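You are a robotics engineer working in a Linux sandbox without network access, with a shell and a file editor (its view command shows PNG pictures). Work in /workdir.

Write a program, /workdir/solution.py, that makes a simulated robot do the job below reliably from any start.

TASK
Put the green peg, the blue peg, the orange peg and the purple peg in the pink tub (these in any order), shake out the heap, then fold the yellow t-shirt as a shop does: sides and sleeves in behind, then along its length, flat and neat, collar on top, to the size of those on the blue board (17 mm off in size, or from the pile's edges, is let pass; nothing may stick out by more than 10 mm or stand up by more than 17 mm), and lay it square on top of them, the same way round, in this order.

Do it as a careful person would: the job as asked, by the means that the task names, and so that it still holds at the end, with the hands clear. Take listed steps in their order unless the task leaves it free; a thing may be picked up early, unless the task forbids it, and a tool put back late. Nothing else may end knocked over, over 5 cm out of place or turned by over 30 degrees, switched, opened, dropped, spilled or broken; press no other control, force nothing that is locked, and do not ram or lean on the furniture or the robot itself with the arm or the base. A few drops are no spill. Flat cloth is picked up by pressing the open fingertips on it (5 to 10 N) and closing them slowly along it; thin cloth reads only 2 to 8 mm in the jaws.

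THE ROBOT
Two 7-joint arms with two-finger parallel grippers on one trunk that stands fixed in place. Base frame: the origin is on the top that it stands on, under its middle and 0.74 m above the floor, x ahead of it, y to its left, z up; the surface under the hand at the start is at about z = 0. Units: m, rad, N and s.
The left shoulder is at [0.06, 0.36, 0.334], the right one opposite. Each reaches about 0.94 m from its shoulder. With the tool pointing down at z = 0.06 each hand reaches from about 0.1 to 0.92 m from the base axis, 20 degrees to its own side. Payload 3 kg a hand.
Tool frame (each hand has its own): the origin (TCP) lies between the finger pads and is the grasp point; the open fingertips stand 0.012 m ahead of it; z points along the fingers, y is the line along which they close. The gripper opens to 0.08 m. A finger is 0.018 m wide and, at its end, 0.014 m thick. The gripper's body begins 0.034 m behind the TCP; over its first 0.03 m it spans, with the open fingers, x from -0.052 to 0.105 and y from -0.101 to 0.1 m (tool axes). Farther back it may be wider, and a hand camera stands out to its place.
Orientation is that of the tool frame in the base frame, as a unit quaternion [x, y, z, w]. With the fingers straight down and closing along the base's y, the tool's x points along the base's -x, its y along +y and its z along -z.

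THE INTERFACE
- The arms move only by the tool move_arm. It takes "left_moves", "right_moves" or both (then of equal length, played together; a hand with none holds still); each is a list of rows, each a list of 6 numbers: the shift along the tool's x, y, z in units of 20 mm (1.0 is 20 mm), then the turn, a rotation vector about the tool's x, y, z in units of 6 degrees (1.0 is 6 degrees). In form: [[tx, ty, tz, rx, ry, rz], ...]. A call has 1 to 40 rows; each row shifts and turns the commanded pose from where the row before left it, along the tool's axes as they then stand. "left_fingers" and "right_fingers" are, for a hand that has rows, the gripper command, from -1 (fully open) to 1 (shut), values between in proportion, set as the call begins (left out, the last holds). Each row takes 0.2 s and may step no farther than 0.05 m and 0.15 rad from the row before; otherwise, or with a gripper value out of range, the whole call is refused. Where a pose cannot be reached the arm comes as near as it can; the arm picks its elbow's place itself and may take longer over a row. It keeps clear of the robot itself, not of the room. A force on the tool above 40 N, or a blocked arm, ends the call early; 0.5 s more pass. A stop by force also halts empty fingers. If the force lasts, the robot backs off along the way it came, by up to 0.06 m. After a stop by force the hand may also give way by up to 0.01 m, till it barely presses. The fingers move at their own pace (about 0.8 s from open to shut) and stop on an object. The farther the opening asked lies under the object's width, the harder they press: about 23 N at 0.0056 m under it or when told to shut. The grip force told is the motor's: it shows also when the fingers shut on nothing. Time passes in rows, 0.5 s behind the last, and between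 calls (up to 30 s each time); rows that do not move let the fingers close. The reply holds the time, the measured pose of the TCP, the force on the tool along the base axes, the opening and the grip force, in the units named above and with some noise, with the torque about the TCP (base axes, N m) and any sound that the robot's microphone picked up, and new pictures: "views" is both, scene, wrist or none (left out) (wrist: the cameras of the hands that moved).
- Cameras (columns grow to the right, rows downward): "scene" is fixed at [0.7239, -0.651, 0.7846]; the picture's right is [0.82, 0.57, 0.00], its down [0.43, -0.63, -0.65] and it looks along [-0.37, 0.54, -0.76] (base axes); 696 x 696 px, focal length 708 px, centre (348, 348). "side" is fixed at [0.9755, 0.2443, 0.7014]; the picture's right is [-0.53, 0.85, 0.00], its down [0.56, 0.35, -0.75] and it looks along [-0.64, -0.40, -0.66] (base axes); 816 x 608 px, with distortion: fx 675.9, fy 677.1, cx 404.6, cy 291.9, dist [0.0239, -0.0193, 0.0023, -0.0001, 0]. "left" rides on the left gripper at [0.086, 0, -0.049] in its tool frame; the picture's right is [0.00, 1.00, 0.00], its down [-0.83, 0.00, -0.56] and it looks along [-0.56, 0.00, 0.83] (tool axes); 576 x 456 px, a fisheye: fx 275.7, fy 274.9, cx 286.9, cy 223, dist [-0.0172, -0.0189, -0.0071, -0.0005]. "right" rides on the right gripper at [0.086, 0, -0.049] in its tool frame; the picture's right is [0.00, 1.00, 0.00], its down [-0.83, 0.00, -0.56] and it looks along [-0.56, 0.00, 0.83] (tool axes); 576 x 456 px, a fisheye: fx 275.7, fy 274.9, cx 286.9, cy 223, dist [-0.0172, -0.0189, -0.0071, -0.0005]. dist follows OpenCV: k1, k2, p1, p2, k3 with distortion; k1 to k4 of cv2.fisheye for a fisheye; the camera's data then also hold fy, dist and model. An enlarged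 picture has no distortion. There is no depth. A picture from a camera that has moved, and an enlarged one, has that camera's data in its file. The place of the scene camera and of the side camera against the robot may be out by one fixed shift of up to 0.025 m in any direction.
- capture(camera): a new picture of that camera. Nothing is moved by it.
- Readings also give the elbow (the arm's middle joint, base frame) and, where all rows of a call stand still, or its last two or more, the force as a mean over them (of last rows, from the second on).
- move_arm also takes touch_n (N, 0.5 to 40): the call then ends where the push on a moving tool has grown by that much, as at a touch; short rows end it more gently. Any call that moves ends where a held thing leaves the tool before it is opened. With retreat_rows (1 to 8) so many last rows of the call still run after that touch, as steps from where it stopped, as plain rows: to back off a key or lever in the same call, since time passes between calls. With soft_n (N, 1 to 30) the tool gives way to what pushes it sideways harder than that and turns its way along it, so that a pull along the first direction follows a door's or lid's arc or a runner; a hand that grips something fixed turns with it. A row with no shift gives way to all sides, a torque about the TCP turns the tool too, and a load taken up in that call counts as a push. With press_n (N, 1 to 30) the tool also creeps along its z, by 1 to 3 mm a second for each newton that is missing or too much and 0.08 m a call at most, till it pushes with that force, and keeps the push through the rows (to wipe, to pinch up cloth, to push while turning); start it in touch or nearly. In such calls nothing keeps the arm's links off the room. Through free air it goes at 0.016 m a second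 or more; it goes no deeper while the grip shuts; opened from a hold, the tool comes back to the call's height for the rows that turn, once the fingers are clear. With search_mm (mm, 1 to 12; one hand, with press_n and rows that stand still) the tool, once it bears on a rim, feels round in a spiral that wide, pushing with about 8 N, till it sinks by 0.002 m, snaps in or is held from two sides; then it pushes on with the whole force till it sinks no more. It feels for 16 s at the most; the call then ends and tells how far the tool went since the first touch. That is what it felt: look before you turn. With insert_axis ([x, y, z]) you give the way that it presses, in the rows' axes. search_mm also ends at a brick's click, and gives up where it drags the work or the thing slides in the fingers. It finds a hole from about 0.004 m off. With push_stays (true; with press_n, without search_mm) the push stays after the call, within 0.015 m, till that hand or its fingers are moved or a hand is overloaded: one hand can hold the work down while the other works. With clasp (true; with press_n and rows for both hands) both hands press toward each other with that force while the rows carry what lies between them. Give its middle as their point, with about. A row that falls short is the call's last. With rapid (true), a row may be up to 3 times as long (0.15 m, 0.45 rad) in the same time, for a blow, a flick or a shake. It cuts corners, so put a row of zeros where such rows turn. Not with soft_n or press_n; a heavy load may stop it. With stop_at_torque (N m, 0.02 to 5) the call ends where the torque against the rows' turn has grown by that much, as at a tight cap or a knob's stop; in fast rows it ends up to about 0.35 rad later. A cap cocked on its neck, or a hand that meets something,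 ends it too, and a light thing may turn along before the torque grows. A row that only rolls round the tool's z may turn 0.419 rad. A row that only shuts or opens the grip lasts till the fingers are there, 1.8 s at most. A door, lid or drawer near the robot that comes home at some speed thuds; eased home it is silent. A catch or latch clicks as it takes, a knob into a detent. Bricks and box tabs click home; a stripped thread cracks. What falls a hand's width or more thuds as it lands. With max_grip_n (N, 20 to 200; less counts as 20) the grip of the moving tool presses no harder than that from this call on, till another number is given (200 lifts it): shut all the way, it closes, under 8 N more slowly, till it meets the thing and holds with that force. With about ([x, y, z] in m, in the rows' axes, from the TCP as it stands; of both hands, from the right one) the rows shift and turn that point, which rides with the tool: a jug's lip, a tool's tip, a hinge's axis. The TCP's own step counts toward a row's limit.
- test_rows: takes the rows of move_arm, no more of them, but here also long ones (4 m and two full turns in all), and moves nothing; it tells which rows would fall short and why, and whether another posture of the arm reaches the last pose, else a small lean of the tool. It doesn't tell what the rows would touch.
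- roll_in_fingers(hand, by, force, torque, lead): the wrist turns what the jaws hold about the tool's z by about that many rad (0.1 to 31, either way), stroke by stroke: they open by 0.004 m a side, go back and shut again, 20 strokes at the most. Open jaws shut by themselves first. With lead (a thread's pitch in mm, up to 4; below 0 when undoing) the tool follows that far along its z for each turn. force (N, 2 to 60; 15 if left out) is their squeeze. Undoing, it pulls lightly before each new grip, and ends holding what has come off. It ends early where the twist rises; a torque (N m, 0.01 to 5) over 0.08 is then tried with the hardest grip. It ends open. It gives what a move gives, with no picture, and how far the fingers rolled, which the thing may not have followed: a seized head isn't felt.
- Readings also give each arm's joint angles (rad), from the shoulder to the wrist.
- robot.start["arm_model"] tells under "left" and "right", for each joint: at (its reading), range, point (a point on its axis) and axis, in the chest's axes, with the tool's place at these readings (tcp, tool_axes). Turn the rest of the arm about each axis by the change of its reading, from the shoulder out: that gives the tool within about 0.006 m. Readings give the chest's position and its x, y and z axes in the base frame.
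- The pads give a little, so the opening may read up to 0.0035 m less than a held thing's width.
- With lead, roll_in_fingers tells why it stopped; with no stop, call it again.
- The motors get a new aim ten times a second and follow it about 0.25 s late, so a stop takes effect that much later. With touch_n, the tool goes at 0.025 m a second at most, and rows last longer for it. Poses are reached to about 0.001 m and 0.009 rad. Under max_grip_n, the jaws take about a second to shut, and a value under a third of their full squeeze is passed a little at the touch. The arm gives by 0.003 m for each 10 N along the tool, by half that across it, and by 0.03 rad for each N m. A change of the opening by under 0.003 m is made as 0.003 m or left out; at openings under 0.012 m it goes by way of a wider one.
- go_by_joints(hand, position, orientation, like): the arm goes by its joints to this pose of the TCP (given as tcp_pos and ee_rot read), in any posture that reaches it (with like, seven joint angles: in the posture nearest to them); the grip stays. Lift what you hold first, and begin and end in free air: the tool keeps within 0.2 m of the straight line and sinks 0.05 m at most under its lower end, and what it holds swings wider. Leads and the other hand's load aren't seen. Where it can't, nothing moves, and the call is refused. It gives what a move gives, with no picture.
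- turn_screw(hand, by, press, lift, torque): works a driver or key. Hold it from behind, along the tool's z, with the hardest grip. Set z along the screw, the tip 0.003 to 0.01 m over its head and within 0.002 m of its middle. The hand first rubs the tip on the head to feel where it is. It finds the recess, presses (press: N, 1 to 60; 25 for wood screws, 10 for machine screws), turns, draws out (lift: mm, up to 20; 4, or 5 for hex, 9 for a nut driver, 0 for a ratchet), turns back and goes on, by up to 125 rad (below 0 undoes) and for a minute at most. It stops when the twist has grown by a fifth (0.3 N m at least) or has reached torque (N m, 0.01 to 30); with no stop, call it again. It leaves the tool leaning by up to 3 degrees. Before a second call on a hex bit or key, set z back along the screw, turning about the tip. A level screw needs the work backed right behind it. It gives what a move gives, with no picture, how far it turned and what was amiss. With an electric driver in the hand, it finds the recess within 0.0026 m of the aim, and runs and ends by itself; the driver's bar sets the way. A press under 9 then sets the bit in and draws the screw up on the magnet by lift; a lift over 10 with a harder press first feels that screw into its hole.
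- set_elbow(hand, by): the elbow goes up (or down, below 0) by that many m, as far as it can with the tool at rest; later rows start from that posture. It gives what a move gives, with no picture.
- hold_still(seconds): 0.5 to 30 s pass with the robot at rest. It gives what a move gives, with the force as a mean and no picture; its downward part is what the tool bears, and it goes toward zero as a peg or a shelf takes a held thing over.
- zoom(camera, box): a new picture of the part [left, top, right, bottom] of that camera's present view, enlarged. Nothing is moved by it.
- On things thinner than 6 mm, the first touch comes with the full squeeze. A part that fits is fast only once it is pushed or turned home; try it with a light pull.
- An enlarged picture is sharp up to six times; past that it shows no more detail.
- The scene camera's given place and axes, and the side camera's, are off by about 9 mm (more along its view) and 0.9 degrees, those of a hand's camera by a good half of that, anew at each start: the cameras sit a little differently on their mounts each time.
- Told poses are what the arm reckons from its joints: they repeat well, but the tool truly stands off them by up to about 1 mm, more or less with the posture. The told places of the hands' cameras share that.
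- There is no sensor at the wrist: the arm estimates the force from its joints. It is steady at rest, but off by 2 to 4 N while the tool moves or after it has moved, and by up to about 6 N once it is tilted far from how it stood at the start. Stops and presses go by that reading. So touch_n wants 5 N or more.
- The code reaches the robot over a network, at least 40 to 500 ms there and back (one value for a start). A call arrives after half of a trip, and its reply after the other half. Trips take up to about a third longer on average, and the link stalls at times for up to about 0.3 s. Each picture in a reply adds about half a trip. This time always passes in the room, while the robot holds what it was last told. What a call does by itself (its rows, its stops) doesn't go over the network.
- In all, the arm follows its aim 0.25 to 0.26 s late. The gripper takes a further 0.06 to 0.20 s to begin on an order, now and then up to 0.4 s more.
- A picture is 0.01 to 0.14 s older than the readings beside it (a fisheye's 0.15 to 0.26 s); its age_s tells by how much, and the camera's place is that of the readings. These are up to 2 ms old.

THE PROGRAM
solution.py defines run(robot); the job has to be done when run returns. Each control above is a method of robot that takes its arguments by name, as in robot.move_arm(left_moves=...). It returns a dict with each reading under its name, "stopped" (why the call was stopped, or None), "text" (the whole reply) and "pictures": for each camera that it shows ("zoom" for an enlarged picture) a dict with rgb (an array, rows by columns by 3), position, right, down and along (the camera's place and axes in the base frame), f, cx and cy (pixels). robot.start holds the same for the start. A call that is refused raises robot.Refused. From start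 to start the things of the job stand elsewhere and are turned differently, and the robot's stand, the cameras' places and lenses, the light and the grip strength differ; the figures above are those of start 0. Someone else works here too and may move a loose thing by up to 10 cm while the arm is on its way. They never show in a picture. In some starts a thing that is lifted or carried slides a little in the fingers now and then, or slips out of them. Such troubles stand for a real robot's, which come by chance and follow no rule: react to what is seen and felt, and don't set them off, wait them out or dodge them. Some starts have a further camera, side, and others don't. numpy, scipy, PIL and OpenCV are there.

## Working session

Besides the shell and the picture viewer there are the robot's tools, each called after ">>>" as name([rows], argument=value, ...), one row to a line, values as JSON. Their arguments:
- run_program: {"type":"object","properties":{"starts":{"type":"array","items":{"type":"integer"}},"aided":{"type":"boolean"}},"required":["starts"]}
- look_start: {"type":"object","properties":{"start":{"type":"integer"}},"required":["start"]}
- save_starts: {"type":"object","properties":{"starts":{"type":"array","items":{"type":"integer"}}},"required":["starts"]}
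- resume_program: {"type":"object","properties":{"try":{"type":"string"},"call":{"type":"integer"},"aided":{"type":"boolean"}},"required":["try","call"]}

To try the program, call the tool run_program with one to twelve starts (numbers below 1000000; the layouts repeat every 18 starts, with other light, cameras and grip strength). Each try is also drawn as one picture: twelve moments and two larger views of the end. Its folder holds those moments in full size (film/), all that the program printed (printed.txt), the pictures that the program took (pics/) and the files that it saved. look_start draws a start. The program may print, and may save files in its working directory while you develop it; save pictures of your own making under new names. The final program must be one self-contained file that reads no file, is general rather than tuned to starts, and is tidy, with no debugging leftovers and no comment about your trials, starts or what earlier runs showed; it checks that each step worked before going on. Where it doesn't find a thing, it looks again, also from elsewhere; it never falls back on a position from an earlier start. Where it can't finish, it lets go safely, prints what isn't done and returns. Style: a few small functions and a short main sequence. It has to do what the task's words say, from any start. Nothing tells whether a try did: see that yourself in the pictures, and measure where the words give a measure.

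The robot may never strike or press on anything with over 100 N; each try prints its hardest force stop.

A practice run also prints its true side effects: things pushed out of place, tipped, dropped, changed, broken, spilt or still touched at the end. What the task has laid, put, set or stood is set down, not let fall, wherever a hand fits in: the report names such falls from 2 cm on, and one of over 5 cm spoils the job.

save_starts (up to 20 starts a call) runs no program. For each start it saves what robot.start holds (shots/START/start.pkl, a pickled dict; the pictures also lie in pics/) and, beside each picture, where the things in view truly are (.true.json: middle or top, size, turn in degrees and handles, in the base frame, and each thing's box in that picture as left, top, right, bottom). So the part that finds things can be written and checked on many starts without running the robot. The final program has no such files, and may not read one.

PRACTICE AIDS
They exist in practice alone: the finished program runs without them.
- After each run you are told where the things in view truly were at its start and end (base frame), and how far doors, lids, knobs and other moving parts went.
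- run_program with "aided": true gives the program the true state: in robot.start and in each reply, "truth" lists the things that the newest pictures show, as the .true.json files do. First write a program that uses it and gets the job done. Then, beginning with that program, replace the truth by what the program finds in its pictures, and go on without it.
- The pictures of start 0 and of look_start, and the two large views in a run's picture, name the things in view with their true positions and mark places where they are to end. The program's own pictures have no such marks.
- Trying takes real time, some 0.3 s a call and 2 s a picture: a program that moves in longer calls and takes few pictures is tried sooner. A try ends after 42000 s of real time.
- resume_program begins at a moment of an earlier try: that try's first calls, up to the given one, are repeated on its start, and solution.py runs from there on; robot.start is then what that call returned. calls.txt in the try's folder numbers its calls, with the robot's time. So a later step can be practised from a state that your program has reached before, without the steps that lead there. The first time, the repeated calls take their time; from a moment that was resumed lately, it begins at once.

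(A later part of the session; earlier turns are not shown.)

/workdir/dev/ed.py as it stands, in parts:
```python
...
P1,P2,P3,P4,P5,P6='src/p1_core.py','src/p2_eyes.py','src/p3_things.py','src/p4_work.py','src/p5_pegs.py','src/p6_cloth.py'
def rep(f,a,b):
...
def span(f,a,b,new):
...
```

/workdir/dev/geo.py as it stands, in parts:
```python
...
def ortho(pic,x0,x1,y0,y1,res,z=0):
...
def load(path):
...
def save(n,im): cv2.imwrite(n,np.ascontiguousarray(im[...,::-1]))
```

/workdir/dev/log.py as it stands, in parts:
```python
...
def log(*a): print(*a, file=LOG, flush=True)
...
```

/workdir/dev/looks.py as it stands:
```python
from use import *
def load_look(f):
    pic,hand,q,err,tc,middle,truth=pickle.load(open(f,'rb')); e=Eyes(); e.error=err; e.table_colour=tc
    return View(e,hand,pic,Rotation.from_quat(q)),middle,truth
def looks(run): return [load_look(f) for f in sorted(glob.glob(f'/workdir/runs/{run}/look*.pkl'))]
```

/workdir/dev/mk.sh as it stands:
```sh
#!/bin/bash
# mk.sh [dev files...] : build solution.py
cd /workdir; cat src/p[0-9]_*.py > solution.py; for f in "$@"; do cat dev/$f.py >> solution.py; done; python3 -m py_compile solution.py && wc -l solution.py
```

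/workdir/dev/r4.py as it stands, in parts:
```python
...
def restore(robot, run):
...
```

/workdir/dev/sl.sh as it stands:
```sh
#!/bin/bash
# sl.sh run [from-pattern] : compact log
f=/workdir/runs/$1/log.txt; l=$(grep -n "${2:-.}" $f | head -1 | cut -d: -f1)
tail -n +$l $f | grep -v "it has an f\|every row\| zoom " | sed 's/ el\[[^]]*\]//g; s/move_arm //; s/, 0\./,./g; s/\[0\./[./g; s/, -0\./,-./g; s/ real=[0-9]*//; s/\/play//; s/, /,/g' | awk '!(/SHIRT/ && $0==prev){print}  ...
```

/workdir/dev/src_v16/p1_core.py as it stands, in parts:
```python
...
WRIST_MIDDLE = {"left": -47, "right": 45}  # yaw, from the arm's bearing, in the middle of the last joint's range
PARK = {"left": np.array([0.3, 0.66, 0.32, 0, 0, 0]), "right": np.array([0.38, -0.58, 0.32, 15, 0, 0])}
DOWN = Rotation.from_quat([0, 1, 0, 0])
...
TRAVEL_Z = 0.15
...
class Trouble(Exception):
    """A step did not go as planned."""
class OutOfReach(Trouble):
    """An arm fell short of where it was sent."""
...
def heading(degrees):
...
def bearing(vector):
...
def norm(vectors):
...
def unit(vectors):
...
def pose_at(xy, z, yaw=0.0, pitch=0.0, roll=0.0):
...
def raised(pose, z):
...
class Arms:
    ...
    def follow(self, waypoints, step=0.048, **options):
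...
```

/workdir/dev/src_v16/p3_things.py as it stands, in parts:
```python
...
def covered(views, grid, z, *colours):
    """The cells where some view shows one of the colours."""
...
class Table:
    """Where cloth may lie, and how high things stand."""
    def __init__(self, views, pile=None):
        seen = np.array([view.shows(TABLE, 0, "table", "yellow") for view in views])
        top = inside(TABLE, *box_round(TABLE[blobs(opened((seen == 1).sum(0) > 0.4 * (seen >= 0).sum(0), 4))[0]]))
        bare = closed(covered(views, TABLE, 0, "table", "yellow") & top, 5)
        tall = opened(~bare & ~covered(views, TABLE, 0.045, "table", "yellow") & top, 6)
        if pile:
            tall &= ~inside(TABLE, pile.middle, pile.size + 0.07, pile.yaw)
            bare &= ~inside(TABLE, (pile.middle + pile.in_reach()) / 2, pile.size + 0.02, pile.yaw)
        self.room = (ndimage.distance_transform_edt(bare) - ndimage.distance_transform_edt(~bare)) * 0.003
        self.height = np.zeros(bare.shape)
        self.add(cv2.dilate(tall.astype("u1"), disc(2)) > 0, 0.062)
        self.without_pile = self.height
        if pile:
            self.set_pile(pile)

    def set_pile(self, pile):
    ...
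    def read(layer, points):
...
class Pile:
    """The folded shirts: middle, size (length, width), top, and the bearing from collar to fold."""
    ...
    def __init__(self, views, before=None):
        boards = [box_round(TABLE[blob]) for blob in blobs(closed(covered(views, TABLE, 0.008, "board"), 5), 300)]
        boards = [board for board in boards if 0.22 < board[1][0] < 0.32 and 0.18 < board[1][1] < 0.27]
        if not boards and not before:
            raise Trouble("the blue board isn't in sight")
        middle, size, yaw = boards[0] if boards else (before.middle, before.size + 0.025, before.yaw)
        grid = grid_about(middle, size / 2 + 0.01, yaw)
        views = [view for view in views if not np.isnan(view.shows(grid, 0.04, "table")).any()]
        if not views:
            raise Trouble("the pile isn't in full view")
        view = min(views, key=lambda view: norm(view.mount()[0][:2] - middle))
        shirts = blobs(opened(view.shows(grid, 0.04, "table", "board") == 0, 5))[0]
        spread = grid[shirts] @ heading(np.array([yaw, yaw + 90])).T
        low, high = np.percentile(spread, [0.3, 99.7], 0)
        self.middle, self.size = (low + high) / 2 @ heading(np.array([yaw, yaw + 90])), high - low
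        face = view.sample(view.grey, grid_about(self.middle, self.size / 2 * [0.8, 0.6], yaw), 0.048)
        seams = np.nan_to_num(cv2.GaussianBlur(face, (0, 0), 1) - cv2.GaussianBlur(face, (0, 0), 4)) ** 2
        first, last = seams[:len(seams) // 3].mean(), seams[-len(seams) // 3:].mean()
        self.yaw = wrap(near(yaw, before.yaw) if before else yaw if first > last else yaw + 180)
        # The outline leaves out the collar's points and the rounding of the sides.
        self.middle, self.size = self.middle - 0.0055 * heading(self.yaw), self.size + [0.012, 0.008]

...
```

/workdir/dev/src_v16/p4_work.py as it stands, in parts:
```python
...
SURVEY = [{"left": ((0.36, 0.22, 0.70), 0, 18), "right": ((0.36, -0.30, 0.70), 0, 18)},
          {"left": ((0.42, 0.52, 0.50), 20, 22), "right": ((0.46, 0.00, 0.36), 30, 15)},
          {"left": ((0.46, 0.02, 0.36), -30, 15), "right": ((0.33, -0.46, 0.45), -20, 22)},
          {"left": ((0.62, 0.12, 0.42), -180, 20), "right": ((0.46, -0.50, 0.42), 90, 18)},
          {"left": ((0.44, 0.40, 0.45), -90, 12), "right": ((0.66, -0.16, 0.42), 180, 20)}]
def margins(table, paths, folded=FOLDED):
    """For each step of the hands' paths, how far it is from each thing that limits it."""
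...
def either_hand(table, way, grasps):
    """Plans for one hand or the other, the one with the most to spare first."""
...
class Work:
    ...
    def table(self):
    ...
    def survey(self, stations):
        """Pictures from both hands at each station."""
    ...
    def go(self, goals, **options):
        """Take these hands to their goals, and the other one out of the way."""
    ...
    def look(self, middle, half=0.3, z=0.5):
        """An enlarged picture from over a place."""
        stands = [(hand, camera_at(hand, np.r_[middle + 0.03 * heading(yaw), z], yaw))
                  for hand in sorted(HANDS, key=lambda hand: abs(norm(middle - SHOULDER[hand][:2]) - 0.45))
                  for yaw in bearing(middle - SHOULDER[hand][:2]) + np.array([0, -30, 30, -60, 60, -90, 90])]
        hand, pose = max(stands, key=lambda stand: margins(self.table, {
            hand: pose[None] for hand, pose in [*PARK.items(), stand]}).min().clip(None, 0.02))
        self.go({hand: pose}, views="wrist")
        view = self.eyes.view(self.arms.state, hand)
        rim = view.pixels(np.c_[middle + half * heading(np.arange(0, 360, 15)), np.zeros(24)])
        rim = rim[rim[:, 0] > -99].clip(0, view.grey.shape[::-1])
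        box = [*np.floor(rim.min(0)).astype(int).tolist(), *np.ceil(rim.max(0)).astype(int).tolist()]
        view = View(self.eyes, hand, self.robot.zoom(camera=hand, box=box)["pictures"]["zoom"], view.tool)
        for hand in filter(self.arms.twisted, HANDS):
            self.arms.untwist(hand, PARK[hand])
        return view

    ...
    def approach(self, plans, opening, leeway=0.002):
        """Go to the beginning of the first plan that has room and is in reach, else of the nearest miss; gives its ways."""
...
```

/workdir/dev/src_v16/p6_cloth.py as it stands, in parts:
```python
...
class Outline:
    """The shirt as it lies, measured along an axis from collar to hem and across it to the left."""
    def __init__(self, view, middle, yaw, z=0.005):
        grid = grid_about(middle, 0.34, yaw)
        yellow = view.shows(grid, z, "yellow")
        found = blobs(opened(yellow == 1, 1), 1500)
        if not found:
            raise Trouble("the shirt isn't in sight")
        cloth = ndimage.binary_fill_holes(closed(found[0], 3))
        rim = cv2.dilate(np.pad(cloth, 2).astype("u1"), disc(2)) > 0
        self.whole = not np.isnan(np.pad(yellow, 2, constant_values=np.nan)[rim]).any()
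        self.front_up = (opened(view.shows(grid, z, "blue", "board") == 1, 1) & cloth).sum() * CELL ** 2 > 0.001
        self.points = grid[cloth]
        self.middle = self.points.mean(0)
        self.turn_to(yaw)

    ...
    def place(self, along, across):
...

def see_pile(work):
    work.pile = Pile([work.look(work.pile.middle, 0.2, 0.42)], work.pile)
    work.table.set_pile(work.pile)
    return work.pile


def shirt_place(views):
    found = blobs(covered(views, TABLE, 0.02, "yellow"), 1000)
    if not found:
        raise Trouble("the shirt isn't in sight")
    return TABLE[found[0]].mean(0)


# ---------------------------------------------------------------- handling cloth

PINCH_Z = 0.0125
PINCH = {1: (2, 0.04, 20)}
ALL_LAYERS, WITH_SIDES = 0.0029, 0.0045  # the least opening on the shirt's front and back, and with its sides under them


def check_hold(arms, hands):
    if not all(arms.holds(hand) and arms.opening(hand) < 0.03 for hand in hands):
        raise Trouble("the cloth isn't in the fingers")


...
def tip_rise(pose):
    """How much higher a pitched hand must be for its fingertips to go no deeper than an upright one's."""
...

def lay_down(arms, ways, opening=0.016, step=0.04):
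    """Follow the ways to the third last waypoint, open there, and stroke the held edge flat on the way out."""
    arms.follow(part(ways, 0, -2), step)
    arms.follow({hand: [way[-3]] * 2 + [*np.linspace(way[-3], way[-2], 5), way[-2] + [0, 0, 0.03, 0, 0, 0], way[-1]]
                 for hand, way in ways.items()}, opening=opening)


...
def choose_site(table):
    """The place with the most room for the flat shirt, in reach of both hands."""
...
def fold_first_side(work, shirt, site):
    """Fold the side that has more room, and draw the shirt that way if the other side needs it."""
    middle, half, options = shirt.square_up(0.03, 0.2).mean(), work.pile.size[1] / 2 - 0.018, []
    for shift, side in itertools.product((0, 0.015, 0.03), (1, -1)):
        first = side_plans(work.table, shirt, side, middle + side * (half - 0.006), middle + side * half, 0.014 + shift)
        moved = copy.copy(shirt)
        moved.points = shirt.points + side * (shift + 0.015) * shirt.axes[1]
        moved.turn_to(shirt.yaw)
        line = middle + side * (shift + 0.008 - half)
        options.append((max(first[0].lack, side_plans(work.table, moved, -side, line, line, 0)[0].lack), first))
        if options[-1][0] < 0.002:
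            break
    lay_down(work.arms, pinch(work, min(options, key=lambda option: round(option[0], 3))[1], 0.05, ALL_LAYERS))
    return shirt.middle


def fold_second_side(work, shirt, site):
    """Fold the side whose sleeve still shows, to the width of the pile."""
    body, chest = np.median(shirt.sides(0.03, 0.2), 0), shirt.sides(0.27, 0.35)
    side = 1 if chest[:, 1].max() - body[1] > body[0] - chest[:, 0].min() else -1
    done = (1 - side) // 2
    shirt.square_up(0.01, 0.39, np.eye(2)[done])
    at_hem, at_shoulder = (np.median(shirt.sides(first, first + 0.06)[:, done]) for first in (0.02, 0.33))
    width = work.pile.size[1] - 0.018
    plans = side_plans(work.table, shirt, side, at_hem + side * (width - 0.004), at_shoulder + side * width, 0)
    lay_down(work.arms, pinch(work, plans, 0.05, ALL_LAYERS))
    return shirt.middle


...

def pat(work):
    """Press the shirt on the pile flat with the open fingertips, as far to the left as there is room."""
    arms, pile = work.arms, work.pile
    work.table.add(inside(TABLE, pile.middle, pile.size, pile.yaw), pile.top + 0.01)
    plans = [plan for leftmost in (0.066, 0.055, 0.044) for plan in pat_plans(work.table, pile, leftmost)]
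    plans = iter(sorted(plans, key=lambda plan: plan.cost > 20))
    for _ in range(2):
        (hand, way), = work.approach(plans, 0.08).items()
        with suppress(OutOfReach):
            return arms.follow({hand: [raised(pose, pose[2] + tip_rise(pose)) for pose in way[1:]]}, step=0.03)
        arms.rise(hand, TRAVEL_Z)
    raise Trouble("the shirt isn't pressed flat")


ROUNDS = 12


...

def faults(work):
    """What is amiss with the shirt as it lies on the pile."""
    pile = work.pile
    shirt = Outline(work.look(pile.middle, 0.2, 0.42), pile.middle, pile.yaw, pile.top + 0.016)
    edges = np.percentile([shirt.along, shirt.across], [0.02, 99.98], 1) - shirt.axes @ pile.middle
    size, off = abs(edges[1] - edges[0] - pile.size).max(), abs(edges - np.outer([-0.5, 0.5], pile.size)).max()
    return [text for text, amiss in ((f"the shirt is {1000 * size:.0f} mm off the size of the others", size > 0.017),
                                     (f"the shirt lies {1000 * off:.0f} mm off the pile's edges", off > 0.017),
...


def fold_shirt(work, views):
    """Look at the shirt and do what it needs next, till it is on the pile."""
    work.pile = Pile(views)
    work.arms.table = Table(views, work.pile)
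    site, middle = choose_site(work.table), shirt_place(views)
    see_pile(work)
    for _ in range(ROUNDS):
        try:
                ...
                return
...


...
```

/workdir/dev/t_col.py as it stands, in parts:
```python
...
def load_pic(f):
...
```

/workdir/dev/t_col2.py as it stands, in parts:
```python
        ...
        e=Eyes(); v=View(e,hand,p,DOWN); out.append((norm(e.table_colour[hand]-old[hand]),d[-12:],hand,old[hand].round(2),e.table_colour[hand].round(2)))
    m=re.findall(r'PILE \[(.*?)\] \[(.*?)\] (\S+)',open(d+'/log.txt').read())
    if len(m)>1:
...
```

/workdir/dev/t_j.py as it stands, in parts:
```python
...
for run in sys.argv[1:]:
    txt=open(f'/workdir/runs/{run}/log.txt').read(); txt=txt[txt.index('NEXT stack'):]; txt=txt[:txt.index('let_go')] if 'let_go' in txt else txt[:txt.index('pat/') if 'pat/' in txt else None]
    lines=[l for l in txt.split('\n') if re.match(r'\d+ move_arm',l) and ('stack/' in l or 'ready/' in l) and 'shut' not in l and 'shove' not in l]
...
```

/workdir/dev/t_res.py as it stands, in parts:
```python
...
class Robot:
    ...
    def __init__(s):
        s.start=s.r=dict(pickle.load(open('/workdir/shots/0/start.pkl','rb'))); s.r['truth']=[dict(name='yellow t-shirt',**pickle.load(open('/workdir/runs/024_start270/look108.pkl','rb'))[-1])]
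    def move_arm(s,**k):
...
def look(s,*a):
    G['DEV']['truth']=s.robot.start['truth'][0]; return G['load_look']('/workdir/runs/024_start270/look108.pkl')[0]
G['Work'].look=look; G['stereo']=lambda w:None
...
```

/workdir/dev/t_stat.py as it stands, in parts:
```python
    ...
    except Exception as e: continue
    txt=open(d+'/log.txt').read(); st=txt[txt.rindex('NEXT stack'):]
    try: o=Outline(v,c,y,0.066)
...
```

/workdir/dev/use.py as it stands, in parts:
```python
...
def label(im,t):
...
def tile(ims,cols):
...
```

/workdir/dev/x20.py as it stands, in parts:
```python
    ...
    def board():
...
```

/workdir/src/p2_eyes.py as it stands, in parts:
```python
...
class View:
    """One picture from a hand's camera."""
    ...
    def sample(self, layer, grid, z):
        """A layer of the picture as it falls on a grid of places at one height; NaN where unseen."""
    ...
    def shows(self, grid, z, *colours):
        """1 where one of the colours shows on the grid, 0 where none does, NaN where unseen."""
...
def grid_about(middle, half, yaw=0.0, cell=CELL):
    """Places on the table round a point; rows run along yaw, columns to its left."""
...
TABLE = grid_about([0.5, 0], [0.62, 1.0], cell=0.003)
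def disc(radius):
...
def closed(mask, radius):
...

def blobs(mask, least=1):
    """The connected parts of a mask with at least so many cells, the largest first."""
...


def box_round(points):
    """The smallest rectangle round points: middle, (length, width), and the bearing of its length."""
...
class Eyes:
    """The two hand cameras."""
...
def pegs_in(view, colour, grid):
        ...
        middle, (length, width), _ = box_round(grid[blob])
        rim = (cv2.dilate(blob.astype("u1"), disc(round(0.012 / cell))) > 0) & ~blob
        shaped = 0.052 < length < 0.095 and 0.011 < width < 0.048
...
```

```bash
cd /workdir; PYTHONPATH=dev:$PYTHONPATH python3 - <<'E'
from ed import *
rep(P1,'np.array([0.3, 0.66, 0.32, 0, 0, 0])','np.array([0.4, 0.76, 0.3, 0, 0, 0])')
E
cat > dev/r6.py <<'E'

def measure(work, name):
    pile = work.pile; c, y = pile.middle, pile.yaw; ax = heading(np.array([y, y + 90]))
    s = Outline(work.look(pile.middle, 0.2, 0.42), pile.middle, y, pile.top + 0.016); u, v = s.along - c @ ax[0], s.across - c @ ax[1]
    print(name, 'top', DEV['truth']['top_z'], 'u %d %d' % (1000 * u.min(), 1000 * u.max()), 'v', ' '.join('%d/%d' % (1000 * v[abs(u - a) < .004].max(), 1000 * v[abs(u - a) < .004].min()) for a in (-.065, 0, .08)),
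          'white', (1000 * ax @ (np.array(DEV['pile'][0][:2]) - c)).round(), DEV['pile'][1])
    return s
def drag(work, at, by, depths):
    arms, pile = work.arms, work.pile; ax = heading(np.array([pile.yaw, pile.yaw + 90])); a = pile.middle + np.array(at) @ ax; b = a + np.array(by) @ ax
    z = pile.top + 0.012 + depths[-1]
    way = [pose_at(p, h, pile.yaw) for p, h in ((a, 0.15), (a, z + 0.02), (a, z), (b, z), (b, z + 0.03), (b, 0.15))]
    (hand, way), = work.approach(either_hand(work.table, way, {2: (2, 0.05, 2), 3: (2, 0.05, 2)}), 0.08).items()
    way[:, 2] += tip_rise(way[2]); print(hand, way[2].round(3))
    arms.follow({hand: [way[1]] * 3}, step=0.03); f0 = np.array(arms.state[hand + '_force']); F = []
    for d in depths:
        arms.follow({hand: [raised(way[2], way[2][2] + d - depths[-1])] * 3}); F.append((np.array(arms.state[hand + '_force']) - f0).round(1).tolist())
    DEV['snap'] = 1; arms.follow({hand: [way[3]]}, step=0.005); F.append((np.array(arms.state[hand + '_force']) - f0).round(1).tolist())
    arms.follow({hand: way[4:]}, step=0.02); print('forces', F)
E
cat > dev/r7.py <<'E'
def MAIN(robot):
    work, strip = restore(robot, '036_start396'); DEV['shots'] = False
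    measure(work, 'laid')
    drag(work, (-0.025, 0.012), (-0.02, -0.015), [0.012, 0.009, 0.006]); measure(work, 'drag .006')
    drag(work, (-0.03, 0.005), (-0.015, -0.01), [0.005, 0.003]); measure(work, 'drag .003')
E
bash dev/mk.sh log r4 r6 r7; cd dev; sed -i "s/s.r\['truth'\]=\[dict(name='yellow t-shirt'/s.r['truth']=[dict(name='folded x',centre=[.2,.2,.04],yaw=3),dict(name='yellow t-shirt'/; s/G\['DEV'\]\['truth'\]=s.robot.start\['truth'\]\[0\]/G['DEV']['truth']=s.robot.start['truth'][1]; G['DEV']['pile']=([0,0,0],0)/" t_res.py; OMP_NUM_THREADS=1 python3 t_res.py 2>&1 | tail -12
```

```text
1501 solution.py
laid top 0.092 u -111 118 v 94/-124 82/-114 66/-94 white [-368.   -9.] 0
right [ 0.235  0.25   0.072 43.247 17.586  0.085]
forces [[0.0, 0.0, 0.0], [0.0, 0.0, 0.0], [0.0, 0.0, 0.0], [0.0, 0.0, 0.0]]
drag .006 top 0.092 u -111 118 v 94/-124 82/-114 66/-94 white [-368.   -9.] 0
right [ 0.237  0.242  0.068 43.277 10.025  0.055]
forces [[0.0, 0.0, 0.0], [0.0, 0.0, 0.0], [0.0, 0.0, 0.0]]
drag .003 top 0.092 u -111 118 v 94/-124 82/-114 66/-94 white [-368.   -9.] 0
calls 15 real 0
```

>>> resume_program(try="036_start396", call=105, aided=true)

```text
start 396: the program ran to its end; ended at 333 s after 21 calls; force stops 0; side effects: none; picture: runs/037_start396/film.png
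truly, at the start (base frame, m): green peg middle [0.622, 0.008, 0.009], turned 157.0 degrees; tub top [0.553, -0.319, 0.004], turned 114.0 degrees; blue peg middle [0.556, 0.096, 0.009], turned 135.0 degrees; orange peg middle [0.479, 0.177, 0.009], turned 149.0 degrees; purple peg middle [0.545, -0.037, 0.009], turned -84.0 degrees; yellow t-shirt middle [0.464, -0.528, 0.032], its own corners (two of the hem, then the upper outer ends) [[0.522, -0.473, 0.001], [0.471, -0.526, 0.001], [0.362, -0.484, 0.001], [0.555, -0.551, 0.001]], the middle of its top edge [0.385, -0.565, 0.005], 21% lying open; pink tub middle [0.553, -0.319, 0.028], turned 114.0 degrees; folded white t-shirt middle [0.262, 0.258, 0.039], turned 135.0 degrees; folded red t-shirt middle [0.264, 0.258, 0.018], turned 132.0 degrees; laundry board middle [0.266, 0.258, 0.004], turned 133.0 degrees
truly, at the end (base frame, m): green peg middle [0.534, -0.313, 0.013], turned 68.0 degrees; tub top [0.553, -0.319, 0.004], turned 114.0 degrees; blue peg middle [0.565, -0.326, 0.013], turned 69.0 degrees; orange peg middle [0.543, -0.337, 0.03], turned 158.0 degrees; purple peg middle [0.561, -0.303, 0.03], turned -23.0 degrees; yellow t-shirt middle [0.261, 0.257, 0.067], its own corners (two of the hem, then the upper outer ends) [[0.219, 0.148, 0.051], [0.179, 0.234, 0.059], [0.238, 0.213, 0.06], [0.242, 0.252, 0.073]], the middle of its top edge [0.173, 0.185, 0.057], 25% lying open; folded white t-shirt middle [0.261, 0.256, 0.039], turned 135.0 degrees; folded red t-shirt middle [0.264, 0.256, 0.018], turned 132.0 degrees; laundry board middle [0.265, 0.256, 0.004], turned 133.0 degrees
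laid top 0.104 u -90 113 v 110/-68 105/-70 80/-78 white [-0. -1.] 135.0
right [ 0.235  0.25   0.072 43.247 17.586  0.085]
forces [[0.4, 0.0, 2.6], [1.2, 0.9, 4.8], [1.7, 1.5, 7.5], [0.8, 4.9, 4.7]]
drag .006 top 0.096 u -108 101 v 100/-75 94/-82 78/-88 white [-0. -1.] 135.0
right [ 0.237  0.242  0.068 43.277 10.025  0.055]
forces [[0.5, -0.7, 5.7], [1.1, -2.2, 12.4], [1.5, 8.1, 13.0]]
drag .003 top 0.095 u -118 93 v 96/-78 83/-88 74/-92 white [-2. -1.] 135.0
calls 21 real 1306
```

```bash
cd /workdir/dev; export OMP_NUM_THREADS=1; cat > t_seq.py <<'E'
from looks import *
import re
# t_seq.py run... : all looks after the lay, in the pile's frame
ims=[]
for run in sys.argv[2:]:
    txt=open(f'/workdir/runs/{run}/log.txt').read(); st=txt[txt.rindex('NEXT stack'):]
    m=re.findall(r'PILE \[(.*?)\] \[(.*?)\] (\S+)',st[:st.index('PLAN')])[-1]; c,y=np.array(m[0].split(),float),float(m[2])
    first=int(re.findall(r'\n(\d+) move_arm \S*lay_down',st)[-1]) if 'lay_down' in st else 0
    for f in sorted(glob.glob(f'/workdir/runs/{run}/look*.pkl')):
        if int(f[-7:-4])<first: continue
        v=load_look(f)[0]; g=grid_about(c,0.16,y,0.16/200); im=np.ascontiguousarray(ortho(v,g,0.066)[::-1,::-1]); s=200/0.16
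        cv2.rectangle(im,(int(200-.0945*s),int(200-.1145*s)),(int(200+.0945*s),int(200+.1145*s)),(255,0,0),1)
        ims.append(label(im,run[-3:]+' '+f[-7:-4]))
save('v/a.jpg',tile(ims,int(sys.argv[1])))
E
python3 t_seq.py 3 037_start396; bash sl.sh 037_start396 . | grep -v SHIRT | cut -c1-200 | tail -30
```

```text
NEXT stack yaw 47.7
   PILE [.2619 0.2586] [.228 0.188] 43.3 TRUE
1 look/go/travel t=301.7  | l31 [.4019,.7605,.2972] [0,0,0] F[.0,-.5,-.8] g0.0197 0.0 | r31 [.3496,.2309,.3423] [-18,22,0] F[-0.9,-.3,.8] g0.0199 0.0
3 ready/go/travel t=306.7  | l13 [.4002,.7594,.2996] [0,0,0] F[-1.0,.2,-1.4] g0.0794 0.1 | r13 [.2349,.2515,.1498] [43,13,0] F[.3,-.2,1.6] g0.0799 0.0
4 test_rows plan_logged/approach/ready/shortfall t=None 
   PLAN #1 lack 0.000 cost 1 cpu 0.0
       right [[.235,.25,.15,43,13,0],[.235,.25,.09,43,16,0],[.235,.25,.07,43,18,0],[.231,.226,.07,43,13,0],[.231,.226,.1,43,11,0],[.231,.226,.15,43,10,0]]
5 drag/follow t=308.5  | r4 [.2358,.2497,.0925] [43,16,0] F[-0.9,-.5,2.0] g0.0799 0.1
6 drag/follow t=309.7  | r3 [.2359,.2509,.0794] [43,17,0] F[-0.5,-.5,4.6] g0.0799 0.1
7 drag/follow t=310.9  | r3 [.2356,.2507,.0753] [43,17,0] F[.3,.4,6.8] g0.0799 0.1
8 drag/follow t=312.1  | r3 [.2354,.2503,.0741] [43,17,0] F[.8,1.0,9.5] g0.0799 0.1
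9 drag/follow t=313.9  | r6 [.2313,.2265,.0721] [43,13,0] F[-0.1,4.4,6.7] g0.0799 0.0
10 drag/follow t=315.5  | r5 [.2305,.2244,.1496] [43,10,0] F[-1.3,-.3,-.1] g0.0799 0.0
11 look/go/travel t=318.8  | l13 [.4002,.7601,.3001] [0,0,0] F[-0.8,.0,-1.6] g0.0794 0.0 | r13 [.3487,.2306,.3421] [-18,22,0] F[-1.4,.3,1.7] g0.0799 0.1
13 ready/go/travel t=322.3  | l13 [.3999,.7604,.3] [0,0,0] F[-0.6,-1.4,-.9] g0.0794 0.1 | r13 [.2371,.2419,.1497] [43,7,0] F[.7,.4,2.8] g0.0799 0.0
14 test_rows plan_logged/approach/ready/shortfall t=None 
   PLAN #1 lack 0.000 cost 0 cpu 0.0
       right [[.237,.242,.15,43,7,0],[.237,.242,.087,44,9,0],[.237,.242,.067,43,10,0],[.233,.224,.067,43,8,0],[.233,.224,.097,43,7,0],[.233,.224,.15,43,6,0]]
15 drag/follow t=324.0  | r5 [.237,.2417,.0884] [44,9,0] F[.4,-.9,1.3] g0.0799 0.1
16 drag/follow t=325.2  | r3 [.2374,.2422,.073] [43,10,0] F[.9,-1.6,7.0] g0.0797 0.0
17 drag/follow t=326.4  | r3 [.2373,.2424,.0715] [43,10,0] F[1.5,-3.1,13.7] g0.0797 0.1
18 drag/follow t=327.9  | r4 [.2326,.2277,.0704] [43,7,0] F[1.9,7.2,14.3] g0.0799 0.0
19 drag/follow t=329.5  | r5 [.2309,.2203,.1435] [43,7,-1] F[.4,-.6,.0] g0.0799 0.0
20 look/go/travel t=332.7  | l13 [.4001,.7604,.3002] [0,0,0] F[-0.2,-1.4,-1.5] g0.0794 0.2 | r13 [.3494,.2307,.3421] [-18,22,0] F[.2,-.1,1.9] g0.0799 0.0
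```

View /workdir/dev/v/a.jpg

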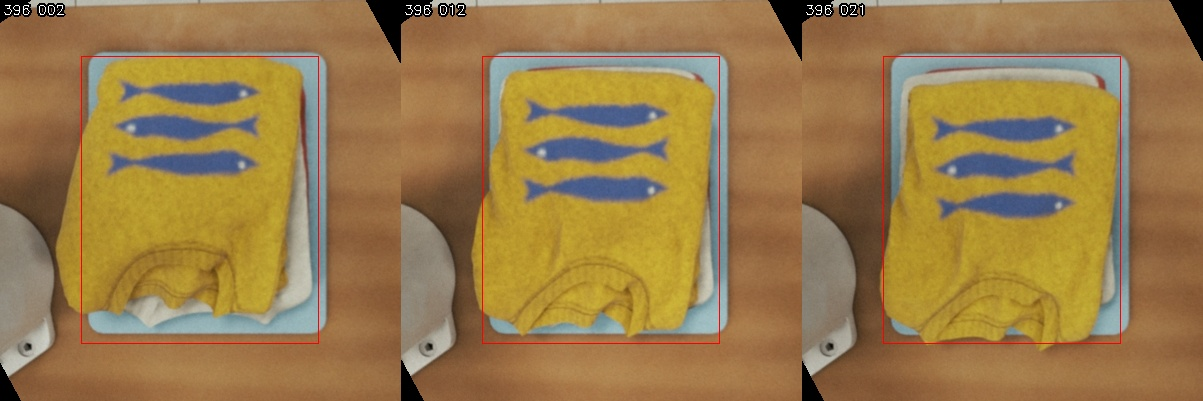

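```bash
cd /workdir/dev; export OMP_NUM_THREADS=1; cat > t_pl.py <<'E'
from looks import *
import re,os
n=0
for d in sorted(glob.glob('/workdir/runs/028_start*')+glob.glob('/workdir/runs/03[1-6]_start*')):
    if not os.path.exists(d+'/log.txt'): continue
    txt=open(d+'/log.txt').read(); fs=sorted(glob.glob(d+'/look*.pkl'))
    for c in re.findall(r'\n(\d+) zoom \S*see_pile',txt):
        f=[f for f in fs if int(f[-7:-4])>=int(c)][0]; v=load_look(f)[0]; n+=1
        b=[box_round(TABLE[blob]) for blob in blobs(closed(covered([v], TABLE, 0.008, "board"), 5), 300)]
        try:
            P=Pile([v])
            if norm(P.size-[.228,.188])>0.005 or norm(b[0][1]-[.26,.22])>0.012: print(d[-12:],c,P.size.round(3),round(P.yaw),b[0][1].round(3))
        except Trouble as t: print(d[-12:],c,t,[x[1].round(3) for x in b])
print(n)
E
time python3 t_pl.py
```

```text
028_start293 121 the blue board isn't in sight []
031_start311 126 the blue board isn't in sight []
031_start311 132 the blue board isn't in sight []
034_start364 95 [0.23 0.19] 30 [0.243 0.221]
035_start347 130 [0.228 0.192] -32 [0.225 0.219]
035_start347 136 the blue board isn't in sight [array([0.245, 0.124]), array([0.233, 0.052])]
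036_start401 125 the blue board isn't in sight []
036_start401 131 the blue board isn't in sight []
036_start419 123 the blue board isn't in sight []
036_start419 129 the blue board isn't in sight []
160
real	0m7.149s
user	0m7.082s
sys	0m0.576s
```

```bash
cd /workdir; PYTHONPATH=dev:$PYTHONPATH python3 - <<'E'
from ed import *
rep(P3,'''        boards = [box_round(TABLE[blob]) for blob in blobs(closed(covered(views, TABLE, 0.008, "board"), 5), 300)]
        boards = [board for board in boards if 0.22 < board[1][0] < 0.32 and 0.18 < board[1][1] < 0.27]
        if not boards and not before:
            raise Trouble("the blue board isn't in sight")
        middle, size, yaw = boards[0] if boards else (before.middle, before.size + 0.025, before.yaw)
''','''        rim = covered(views, TABLE, 0.008, "board")
        boards = [box_round(TABLE[blob & rim]) for gap in (5, 25) for blob in blobs(grown(rim, gap), 300)]
        boards = [board for board in boards if 0.22 < board[1][0] < 0.32 and 0.18 < board[1][1] < 0.27]
        if not boards:
            raise Trouble("the blue board isn't in sight")
        middle, size, yaw = boards[0]
''')
rep(P2,'''def blobs(mask''','''def grown(mask, radius):
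    return cv2.dilate(mask.astype("u1"), disc(radius)) > 0


def blobs(mask''')
rep(P2,'(cv2.dilate(blob.astype("u1"), disc(round(0.012 / cell))) > 0) & ~blob','grown(blob, round(0.012 / cell)) & ~blob')
rep(P3,'cv2.dilate(tall.astype("u1"), disc(2)) > 0','grown(tall, 2)')
rep(P6,'cv2.dilate(np.pad(cloth, 2).astype("u1"), disc(2)) > 0','grown(np.pad(cloth, 2), 2)')
E
cd dev; export OMP_NUM_THREADS=1; sed -i 's/ or norm(b\[0\]\[1\]-\[.26,.22\])>0.012//; s/,b\[0\]\[1\].round(3))/,P.middle.round(3),re.findall(r"PILE (.*) TRUE",txt[txt.index("\\n"+c+" zoom"):])[0])/' t_pl.py; python3 t_pl.py; cat > t_sv.py <<'E'
from t_col import *
import re
# the survey after the pegs, rebuilt from the saved pictures
def after_pegs(d):
    ls=sorted(glob.glob(d+'/look*.pkl')); _,_,_,err,_,_,_=pickle.load(open(ls[0],'rb')); e=Eyes(); e.error=err
    fs=[f for f in sorted(glob.glob(d+'/pics/*.png')) if not f.split('/')[-1].startswith('000')]
    def view(f):
        p=load_pic(f); hand='left' if 'left' in f else 'right'; y=p['right']; x=-0.83*p['down']-0.56*p['along']; x=unit(x-y*(x@y))
        return View(e,hand,p,Rotation.from_matrix(np.c_[x,y,np.cross(x,y)]))
    view(fs[0]); view(fs[1]); z=[i for i,f in enumerate(fs) if 'zoom' in f][0]
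    return [view(f) for f in fs[z-8:z-2]]
if __name__=='__main__':
  for d in sorted(glob.glob('/workdir/runs/03[356]_start*')):
    V=after_pegs(d); m=re.findall(r'PILE \[(.*?)\] \[(.*?)\] (\S+)',open(d+'/log.txt').read())
    try:
        P=Pile(V); e=norm(P.middle-np.array(m[1][0].split(),float))
        if e>0.008 or d.endswith('397'): print(d[-12:],P.middle.round(3),P.size.round(3),round(P.yaw),m[:2])
        if d.endswith('397'): P.yaw=61.4; print(choose_site(Table(V,P)))
    except Trouble as t: print(d[-12:],t)
E
python3 t_sv.py
```

```text
028_start293 121 the blue board isn't in sight []
031_start311 126 the blue board isn't in sight []
031_start311 132 the blue board isn't in sight []
036_start401 125 the blue board isn't in sight []
036_start401 131 the blue board isn't in sight []
036_start419 123 [0.252 0.218] 162 [0.511 0.448] [0.4998 0.4507] [0.252 0.22 ] -18.2
036_start419 129 [0.252 0.22 ] 162 [0.552 0.571] [0.5411 0.5752] [0.252 0.22 ] -18.2
160
036_start397 [0.194 0.223] [0.232 0.202] 62 [('0.2168 0.223 ', '0.292 0.244', '-118.5'), ('0.2131 0.2277', '0.228 0.188', '-118.6')]
Site(hem=array([0.527, 0.144]), yaw=55, middle=array([ 0.40081318, -0.03621345]))
036_start401 [0.549 0.561] [0.246 0.208] -18 [('0.5494 0.5612', '0.246 0.208', '-18.4'), ('0.5424 0.5664', '0.23  0.188', '-18.0')]
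```

```bash
cd /workdir/dev; export OMP_NUM_THREADS=1; python3 - <<'E'
from looks import *
ims=[]
for r,c in (('036_start401',125),('036_start401',131),('036_start419',123),('031_start311',132)):
    f=[f for f in sorted(glob.glob(f'/workdir/runs/{r}/look*.pkl')) if int(f[-7:-4])>=c][0]; v,m,_=load_look(f); g=grid_about(m,0.2,-18,0.001)
    im=ortho(v,g,0.008); b=v.shows(g,0.008,'board')==1; w=v.shows(g,0.008,'white')==1; o=im.copy(); o[b]=(255,0,255); o[w]=(0,255,0); ims+=[im,o]
    ch=v.sample(v.chroma,g,0.008); s=norm(ch)[(bearing(ch)%360>200)&(bearing(ch)%360<240)]; print(np.nanpercentile(s,[10,30,50,70,90]).round(2))
save('v/a.jpg',tile(ims,4))
E
```

```text
[0.06 0.09 0.12 0.34 0.86]
[0.05 0.09 0.14 0.44 0.87]
[0.03 0.06 0.1  0.49 0.86]
[0.02 0.05 0.08 0.45 0.83]
```

View /workdir/dev/v/a.jpg

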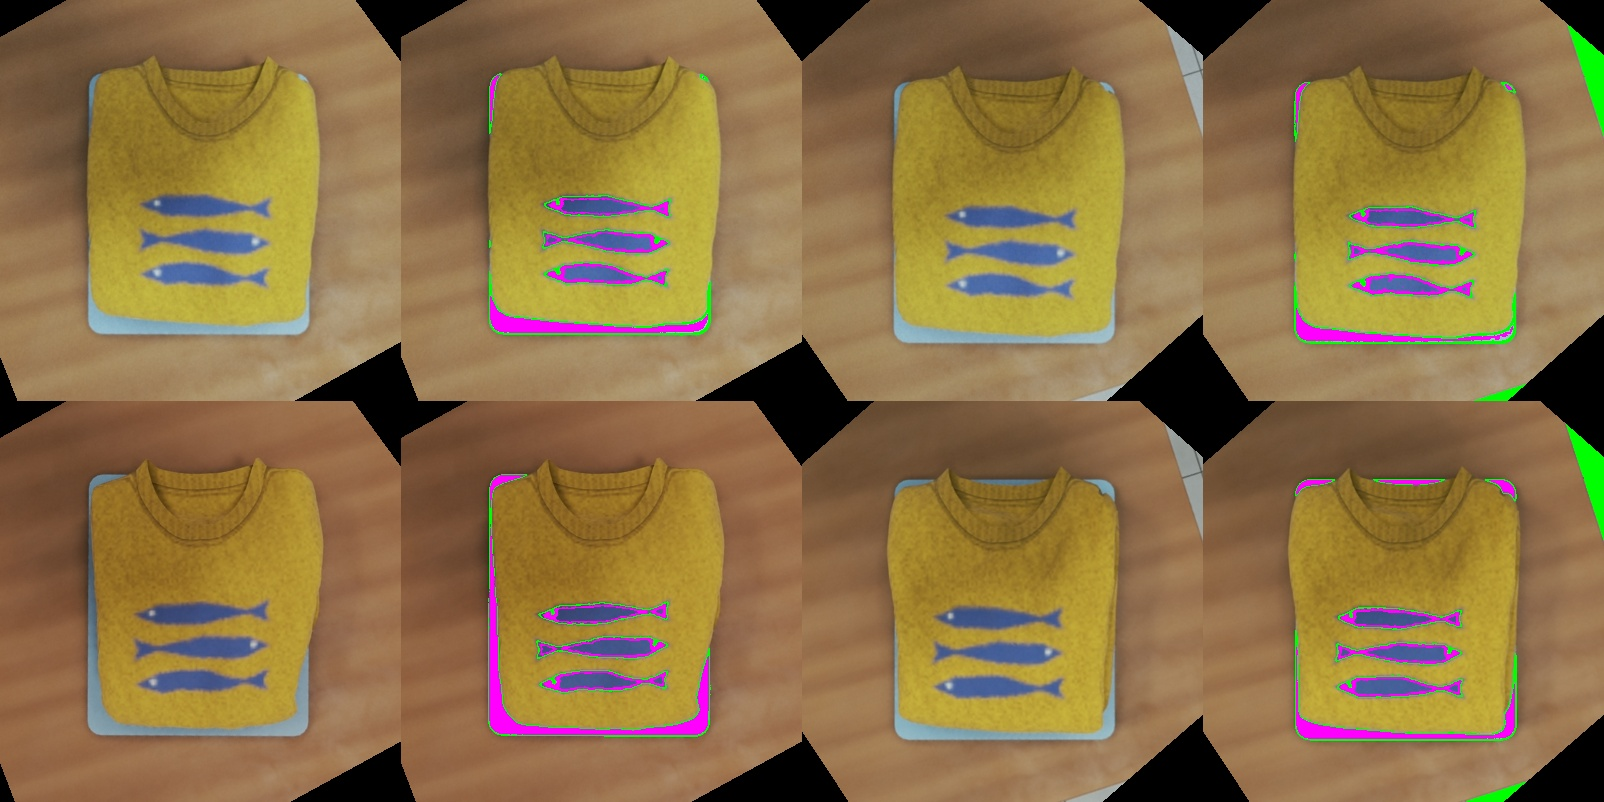

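```bash
cd /workdir; PYTHONPATH=dev:$PYTHONPATH python3 - <<'E'
from ed import *
rep(P3,'''        rim = covered(views, TABLE, 0.008, "board")
        boards = [box_round(TABLE[blob & rim]) for gap in (5, 25) for blob in blobs(grown(rim, gap), 300)]
        boards = [board for board in boards if 0.22 < board[1][0] < 0.32 and 0.18 < board[1][1] < 0.27]
        if not boards:
''','''        rim = covered(views, TABLE, 0.008, "board")
        boards = [box_round(TABLE[blob & rim]) for gap in (5, 25) for blob in blobs(grown(rim, gap), 300)]
        boards = [board for board in boards if 0.24 < board[1][0] < 0.32 and 0.2 < board[1][1] < 0.27]
        if before:  # the yellow shirt, once it is on top, may hide the board
            tops = [TABLE[blob].mean(0) for blob in blobs(covered(views, TABLE, 0.06, "yellow"), 2500)]
            boards += [(top, before.size + 0.025, before.yaw) for top in tops if norm(top - before.middle) < 0.1]
        if not boards:
''')
span(P4,'''        hand, pose = max(stands''','''        view = self.eyes.view(self.arms.state, hand)
        rim''','''        stands.sort(key=lambda stand: -margins(self.table, {
            hand: pose[None] for hand, pose in [*PARK.items(), stand]}).min().clip(None, 0.02))
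        for hand, pose in stands[:4]:
            with suppress(OutOfReach):
                self.go({hand: pose}, views="wrist")
                break
        else:
            raise OutOfReach("no camera gets over the place")
''')
span(P6,'def see_pile(work):','def shirt_place','''def see_pile(work):
    """Measure the pile anew from right over it, or from higher up if it has left that picture."""
    for half, z in ((0.2, 0.42), (0.33, 0.52)):
        with suppress(Trouble):
            work.pile = Pile([work.look(work.pile.middle, half, z)], work.pile)
            work.table.set_pile(work.pile)
            return work.pile
    raise Trouble("the pile has gone from its place")


def find_pile(work, views):
    """Find the pile and map the table round it; gives the views that showed it."""
    for _ in range(3):
        try:
            work.pile = Pile([work.look(Pile(views).middle, 0.2, 0.42)])
            work.arms.table = Table(views, work.pile)
            return views
        except Trouble as trouble:
            print(f"Looking again: {trouble}.")
            views = work.survey(SURVEY[::-1])
    raise Trouble("the pile of folded shirts wasn't found")


''')
rep(P6,'''    work.pile = Pile(views)
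    work.arms.table = Table(views, work.pile)
    site, middle = choose_site(work.table), shirt_place(views)
    see_pile(work)
''','''    middle = shirt_place(find_pile(work, views))
    site = choose_site(work.table)
''')
rep(P6,'work.pile.size[1] / 2 - 0.018','work.pile.size[1] / 2 - 0.0185')
rep(P6,'work.pile.size[1] - 0.018\n','work.pile.size[1] - 0.019\n')
span(P6,'def faults(work):','def fold_shirt','')
rep(P6,'''ROUNDS = 12
''','''def ease(work, shirt, slide):
    """Press the open fingertips lightly on the shirt's chest and slide it over the pile, so far along and across."""
    start = shirt.place(shirt.along.min() + 0.07, np.median(shirt.across[shirt.along < shirt.along.min() + 0.1]))
    end, z = start + slide @ shirt.axes, work.pile.top + 0.0185
    way = [pose_at(point, height, shirt.yaw) for point, height in
           ((start, TRAVEL_Z), (start, z + 0.02), (start, z), (end, z), (end, z + 0.03), (end, TRAVEL_Z))]
    (hand, way), = work.approach(either_hand(work.table, way, dict.fromkeys((2, 3), (2, 0.05, 2))), 0.08).items()
    way[:, 2] += tip_rise(way[2])
    work.arms.follow({hand: [way[1], *np.linspace(way[1], way[2], 5), *np.linspace(way[2], way[3], 7), *way[3:]]}, step=0.03)


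def square_on_pile(work):
    """Pat the laid shirt flat and slide it true, as far as that helps; gives what is still amiss with it."""
    pile = work.pile
    for eased in range(3):
        pat(work)
        shirt = Outline(work.look(pile.middle, 0.2, 0.42), pile.middle, pile.yaw, pile.top + 0.016)
        edges = np.percentile([shirt.along, shirt.across], [0.02, 99.98], 1) - shirt.axes @ pile.middle
        off = edges - np.outer([-0.5, 0.5], pile.size)
        # The collar's end follows the fingers all the way, the rest of the shirt less.
        slide = -np.array([off[:, 0] @ [0.95, 0.25] + 0.003, 1.4 * off[:, 1].mean()]).clip(-0.03, 0.03)
        if norm(slide) < (0.01, 0.015, np.inf)[eased]:
            break
        ease(work, shirt, slide)
    size, shift = abs(off[1] - off[0]).max(), abs(off).max()
    return [text for text, amiss in ((f"the shirt is {1000 * size:.0f} mm off the size of the others", size > 0.017),
                                     (f"the shirt lies {1000 * shift:.0f} mm off the pile's edges", shift > 0.017),
                                     ("the shirt's front isn't on top", not shirt.front_up)) if amiss]


ROUNDS = 12
''')
rep(P6,'''        pat(work)
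        undone += faults(work)
''','''        undone += square_on_pile(work)
''')
E
cd dev; export OMP_NUM_THREADS=1; python3 t_sv.py; sed -i 's/P=Pile(\[v\])/m=re.findall(r"PILE \\[(.*?)\\] \\[(.*?)\\] (\\S+)",txt[:txt.index("\\n"+c+" zoom")])[-1]; B=Pile.__new__(Pile); B.middle,B.size,B.yaw=load_look(f)[1],np.array(m[1].split(),float),float(m[2]); P=Pile([v],B)/' t_pl.py; python3 t_pl.py
cat > r7.py <<'E'
_ease = ease
def ease(work, shirt, slide):
    print('ease', slide.round(3)); _ease(work, shirt, slide)
_Outline = Outline.__init__
def outline_logged(s, view, c, y, z=0.005):
    _Outline(s, view, c, y, z)
    if z > 0.05:
        u, v = s.along - c @ s.axes[0], s.across - c @ s.axes[1]
        print('top', DEV['truth']['top_z'], 'u %d %d' % (1000 * u.min(), 1000 * u.max()), 'v', ' '.join('%d/%d' % (1000 * v[abs(u - a) < .004].max(), 1000 * v[abs(u - a) < .004].min()) for a in (-.065, 0, .08)), DEV['pile'])
Outline.__init__ = outline_logged
def MAIN(robot):
    work, strip = restore(robot, '036_start396'); DEV['shots'] = False
    print(square_on_pile(work))
E
cd ..; bash dev/mk.sh log r4 r7; cd dev; python3 t_res.py 2>&1 | tail
```

```text
036_start397 [0.194 0.223] [0.232 0.202] 62 [('0.2168 0.223 ', '0.292 0.244', '-118.5'), ('0.2131 0.2277', '0.228 0.188', '-118.6')]
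Site(hem=array([0.527, 0.144]), yaw=55, middle=array([ 0.40081318, -0.03621345]))
036_start401 [0.549 0.561] [0.246 0.208] -18 [('0.5494 0.5612', '0.246 0.208', '-18.4'), ('0.5424 0.5664', '0.23  0.188', '-18.0')]
028_start293 121 [0.253 0.222] -18 [0.5   0.443] [0.5002 0.4423] [0.252 0.222] -18.4
031_start311 126 [0.246 0.218] -18 [0.498 0.443] [0.4983 0.4433] [0.246 0.218] -17.9
031_start311 132 [0.248 0.218] -18 [0.54 0.57] [0.5396 0.5694] [0.248 0.216] -17.9
036_start401 125 [0.25 0.22] -18 [0.497 0.449] [0.4959 0.4489] [0.25  0.218] -17.9
036_start401 131 [0.252 0.22 ] -18 [0.538 0.573] [0.5379 0.5739] [0.25  0.218] -17.9
036_start419 123 [0.252 0.218] -18 [0.501 0.451] [0.4998 0.4507] [0.252 0.22 ] -18.2
036_start419 129 [0.252 0.22 ] -18 [0.542 0.574] [0.5411 0.5752] [0.252 0.22 ] -18.2
160
1537 solution.py
top 0.092 u -111 118 v 94/-124 82/-114 66/-94 ([0, 0, 0], 0)
ease [-0.008  0.022]
top 0.092 u -111 118 v 94/-124 82/-114 66/-94 ([0, 0, 0], 0)
ease [-0.008  0.022]
top 0.092 u -111 118 v 94/-124 82/-114 66/-94 ([0, 0, 0], 0)
['the shirt is 32 mm off the size of the others', "the shirt lies 32 mm off the pile's edges"]
calls 18 real 3
```

>>> resume_program(try="036_start396", call=105, aided=true)

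```text
start 396: the program ran to its end; ended at 339 s after 17 calls; force stops 0; side effects: none; picture: runs/038_start396/film.png
truly, at the start (base frame, m): green peg middle [0.622, 0.008, 0.009], turned 157.0 degrees; tub top [0.553, -0.319, 0.004], turned 114.0 degrees; blue peg middle [0.556, 0.096, 0.009], turned 135.0 degrees; orange peg middle [0.479, 0.177, 0.009], turned 149.0 degrees; purple peg middle [0.545, -0.037, 0.009], turned -84.0 degrees; yellow t-shirt middle [0.464, -0.528, 0.032], its own corners (two of the hem, then the upper outer ends) [[0.522, -0.473, 0.001], [0.471, -0.526, 0.001], [0.362, -0.484, 0.001], [0.555, -0.551, 0.001]], the middle of its top edge [0.385, -0.565, 0.005], 21% lying open; pink tub middle [0.553, -0.319, 0.028], turned 114.0 degrees; folded white t-shirt middle [0.262, 0.258, 0.039], turned 135.0 degrees; folded red t-shirt middle [0.264, 0.258, 0.018], turned 132.0 degrees; laundry board middle [0.266, 0.258, 0.004], turned 133.0 degrees
truly, at the end (base frame, m): green peg middle [0.534, -0.313, 0.013], turned 68.0 degrees; tub top [0.553, -0.319, 0.004], turned 114.0 degrees; blue peg middle [0.565, -0.326, 0.013], turned 69.0 degrees; orange peg middle [0.543, -0.337, 0.03], turned 158.0 degrees; purple peg middle [0.561, -0.303, 0.03], turned -23.0 degrees; yellow t-shirt middle [0.266, 0.275, 0.064], its own corners (two of the hem, then the upper outer ends) [[0.227, 0.163, 0.051], [0.182, 0.241, 0.057], [0.238, 0.223, 0.059], [0.244, 0.265, 0.074]], the middle of its top edge [0.181, 0.216, 0.057], 25% lying open; folded white t-shirt middle [0.262, 0.258, 0.039], turned 135.0 degrees; folded red t-shirt middle [0.264, 0.258, 0.018], turned 132.0 degrees; laundry board middle [0.266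, 0.258, 0.004], turned 133.0 degrees
top 0.091 u -96 114 v 108/-70 100/-72 82/-80 ([0.262, 0.258, 0.039], 135.0)
ease [-0.022 -0.02 ]
STOP 17 Trouble('a move was stopped: stopped in row 2 (left hand): the arm was blocked (arm near the other arm); the commanded pose is now the measured one') ['square_on_pile', 'ease', 'ease', 'follow', 'play']
calls 17 real 139
```

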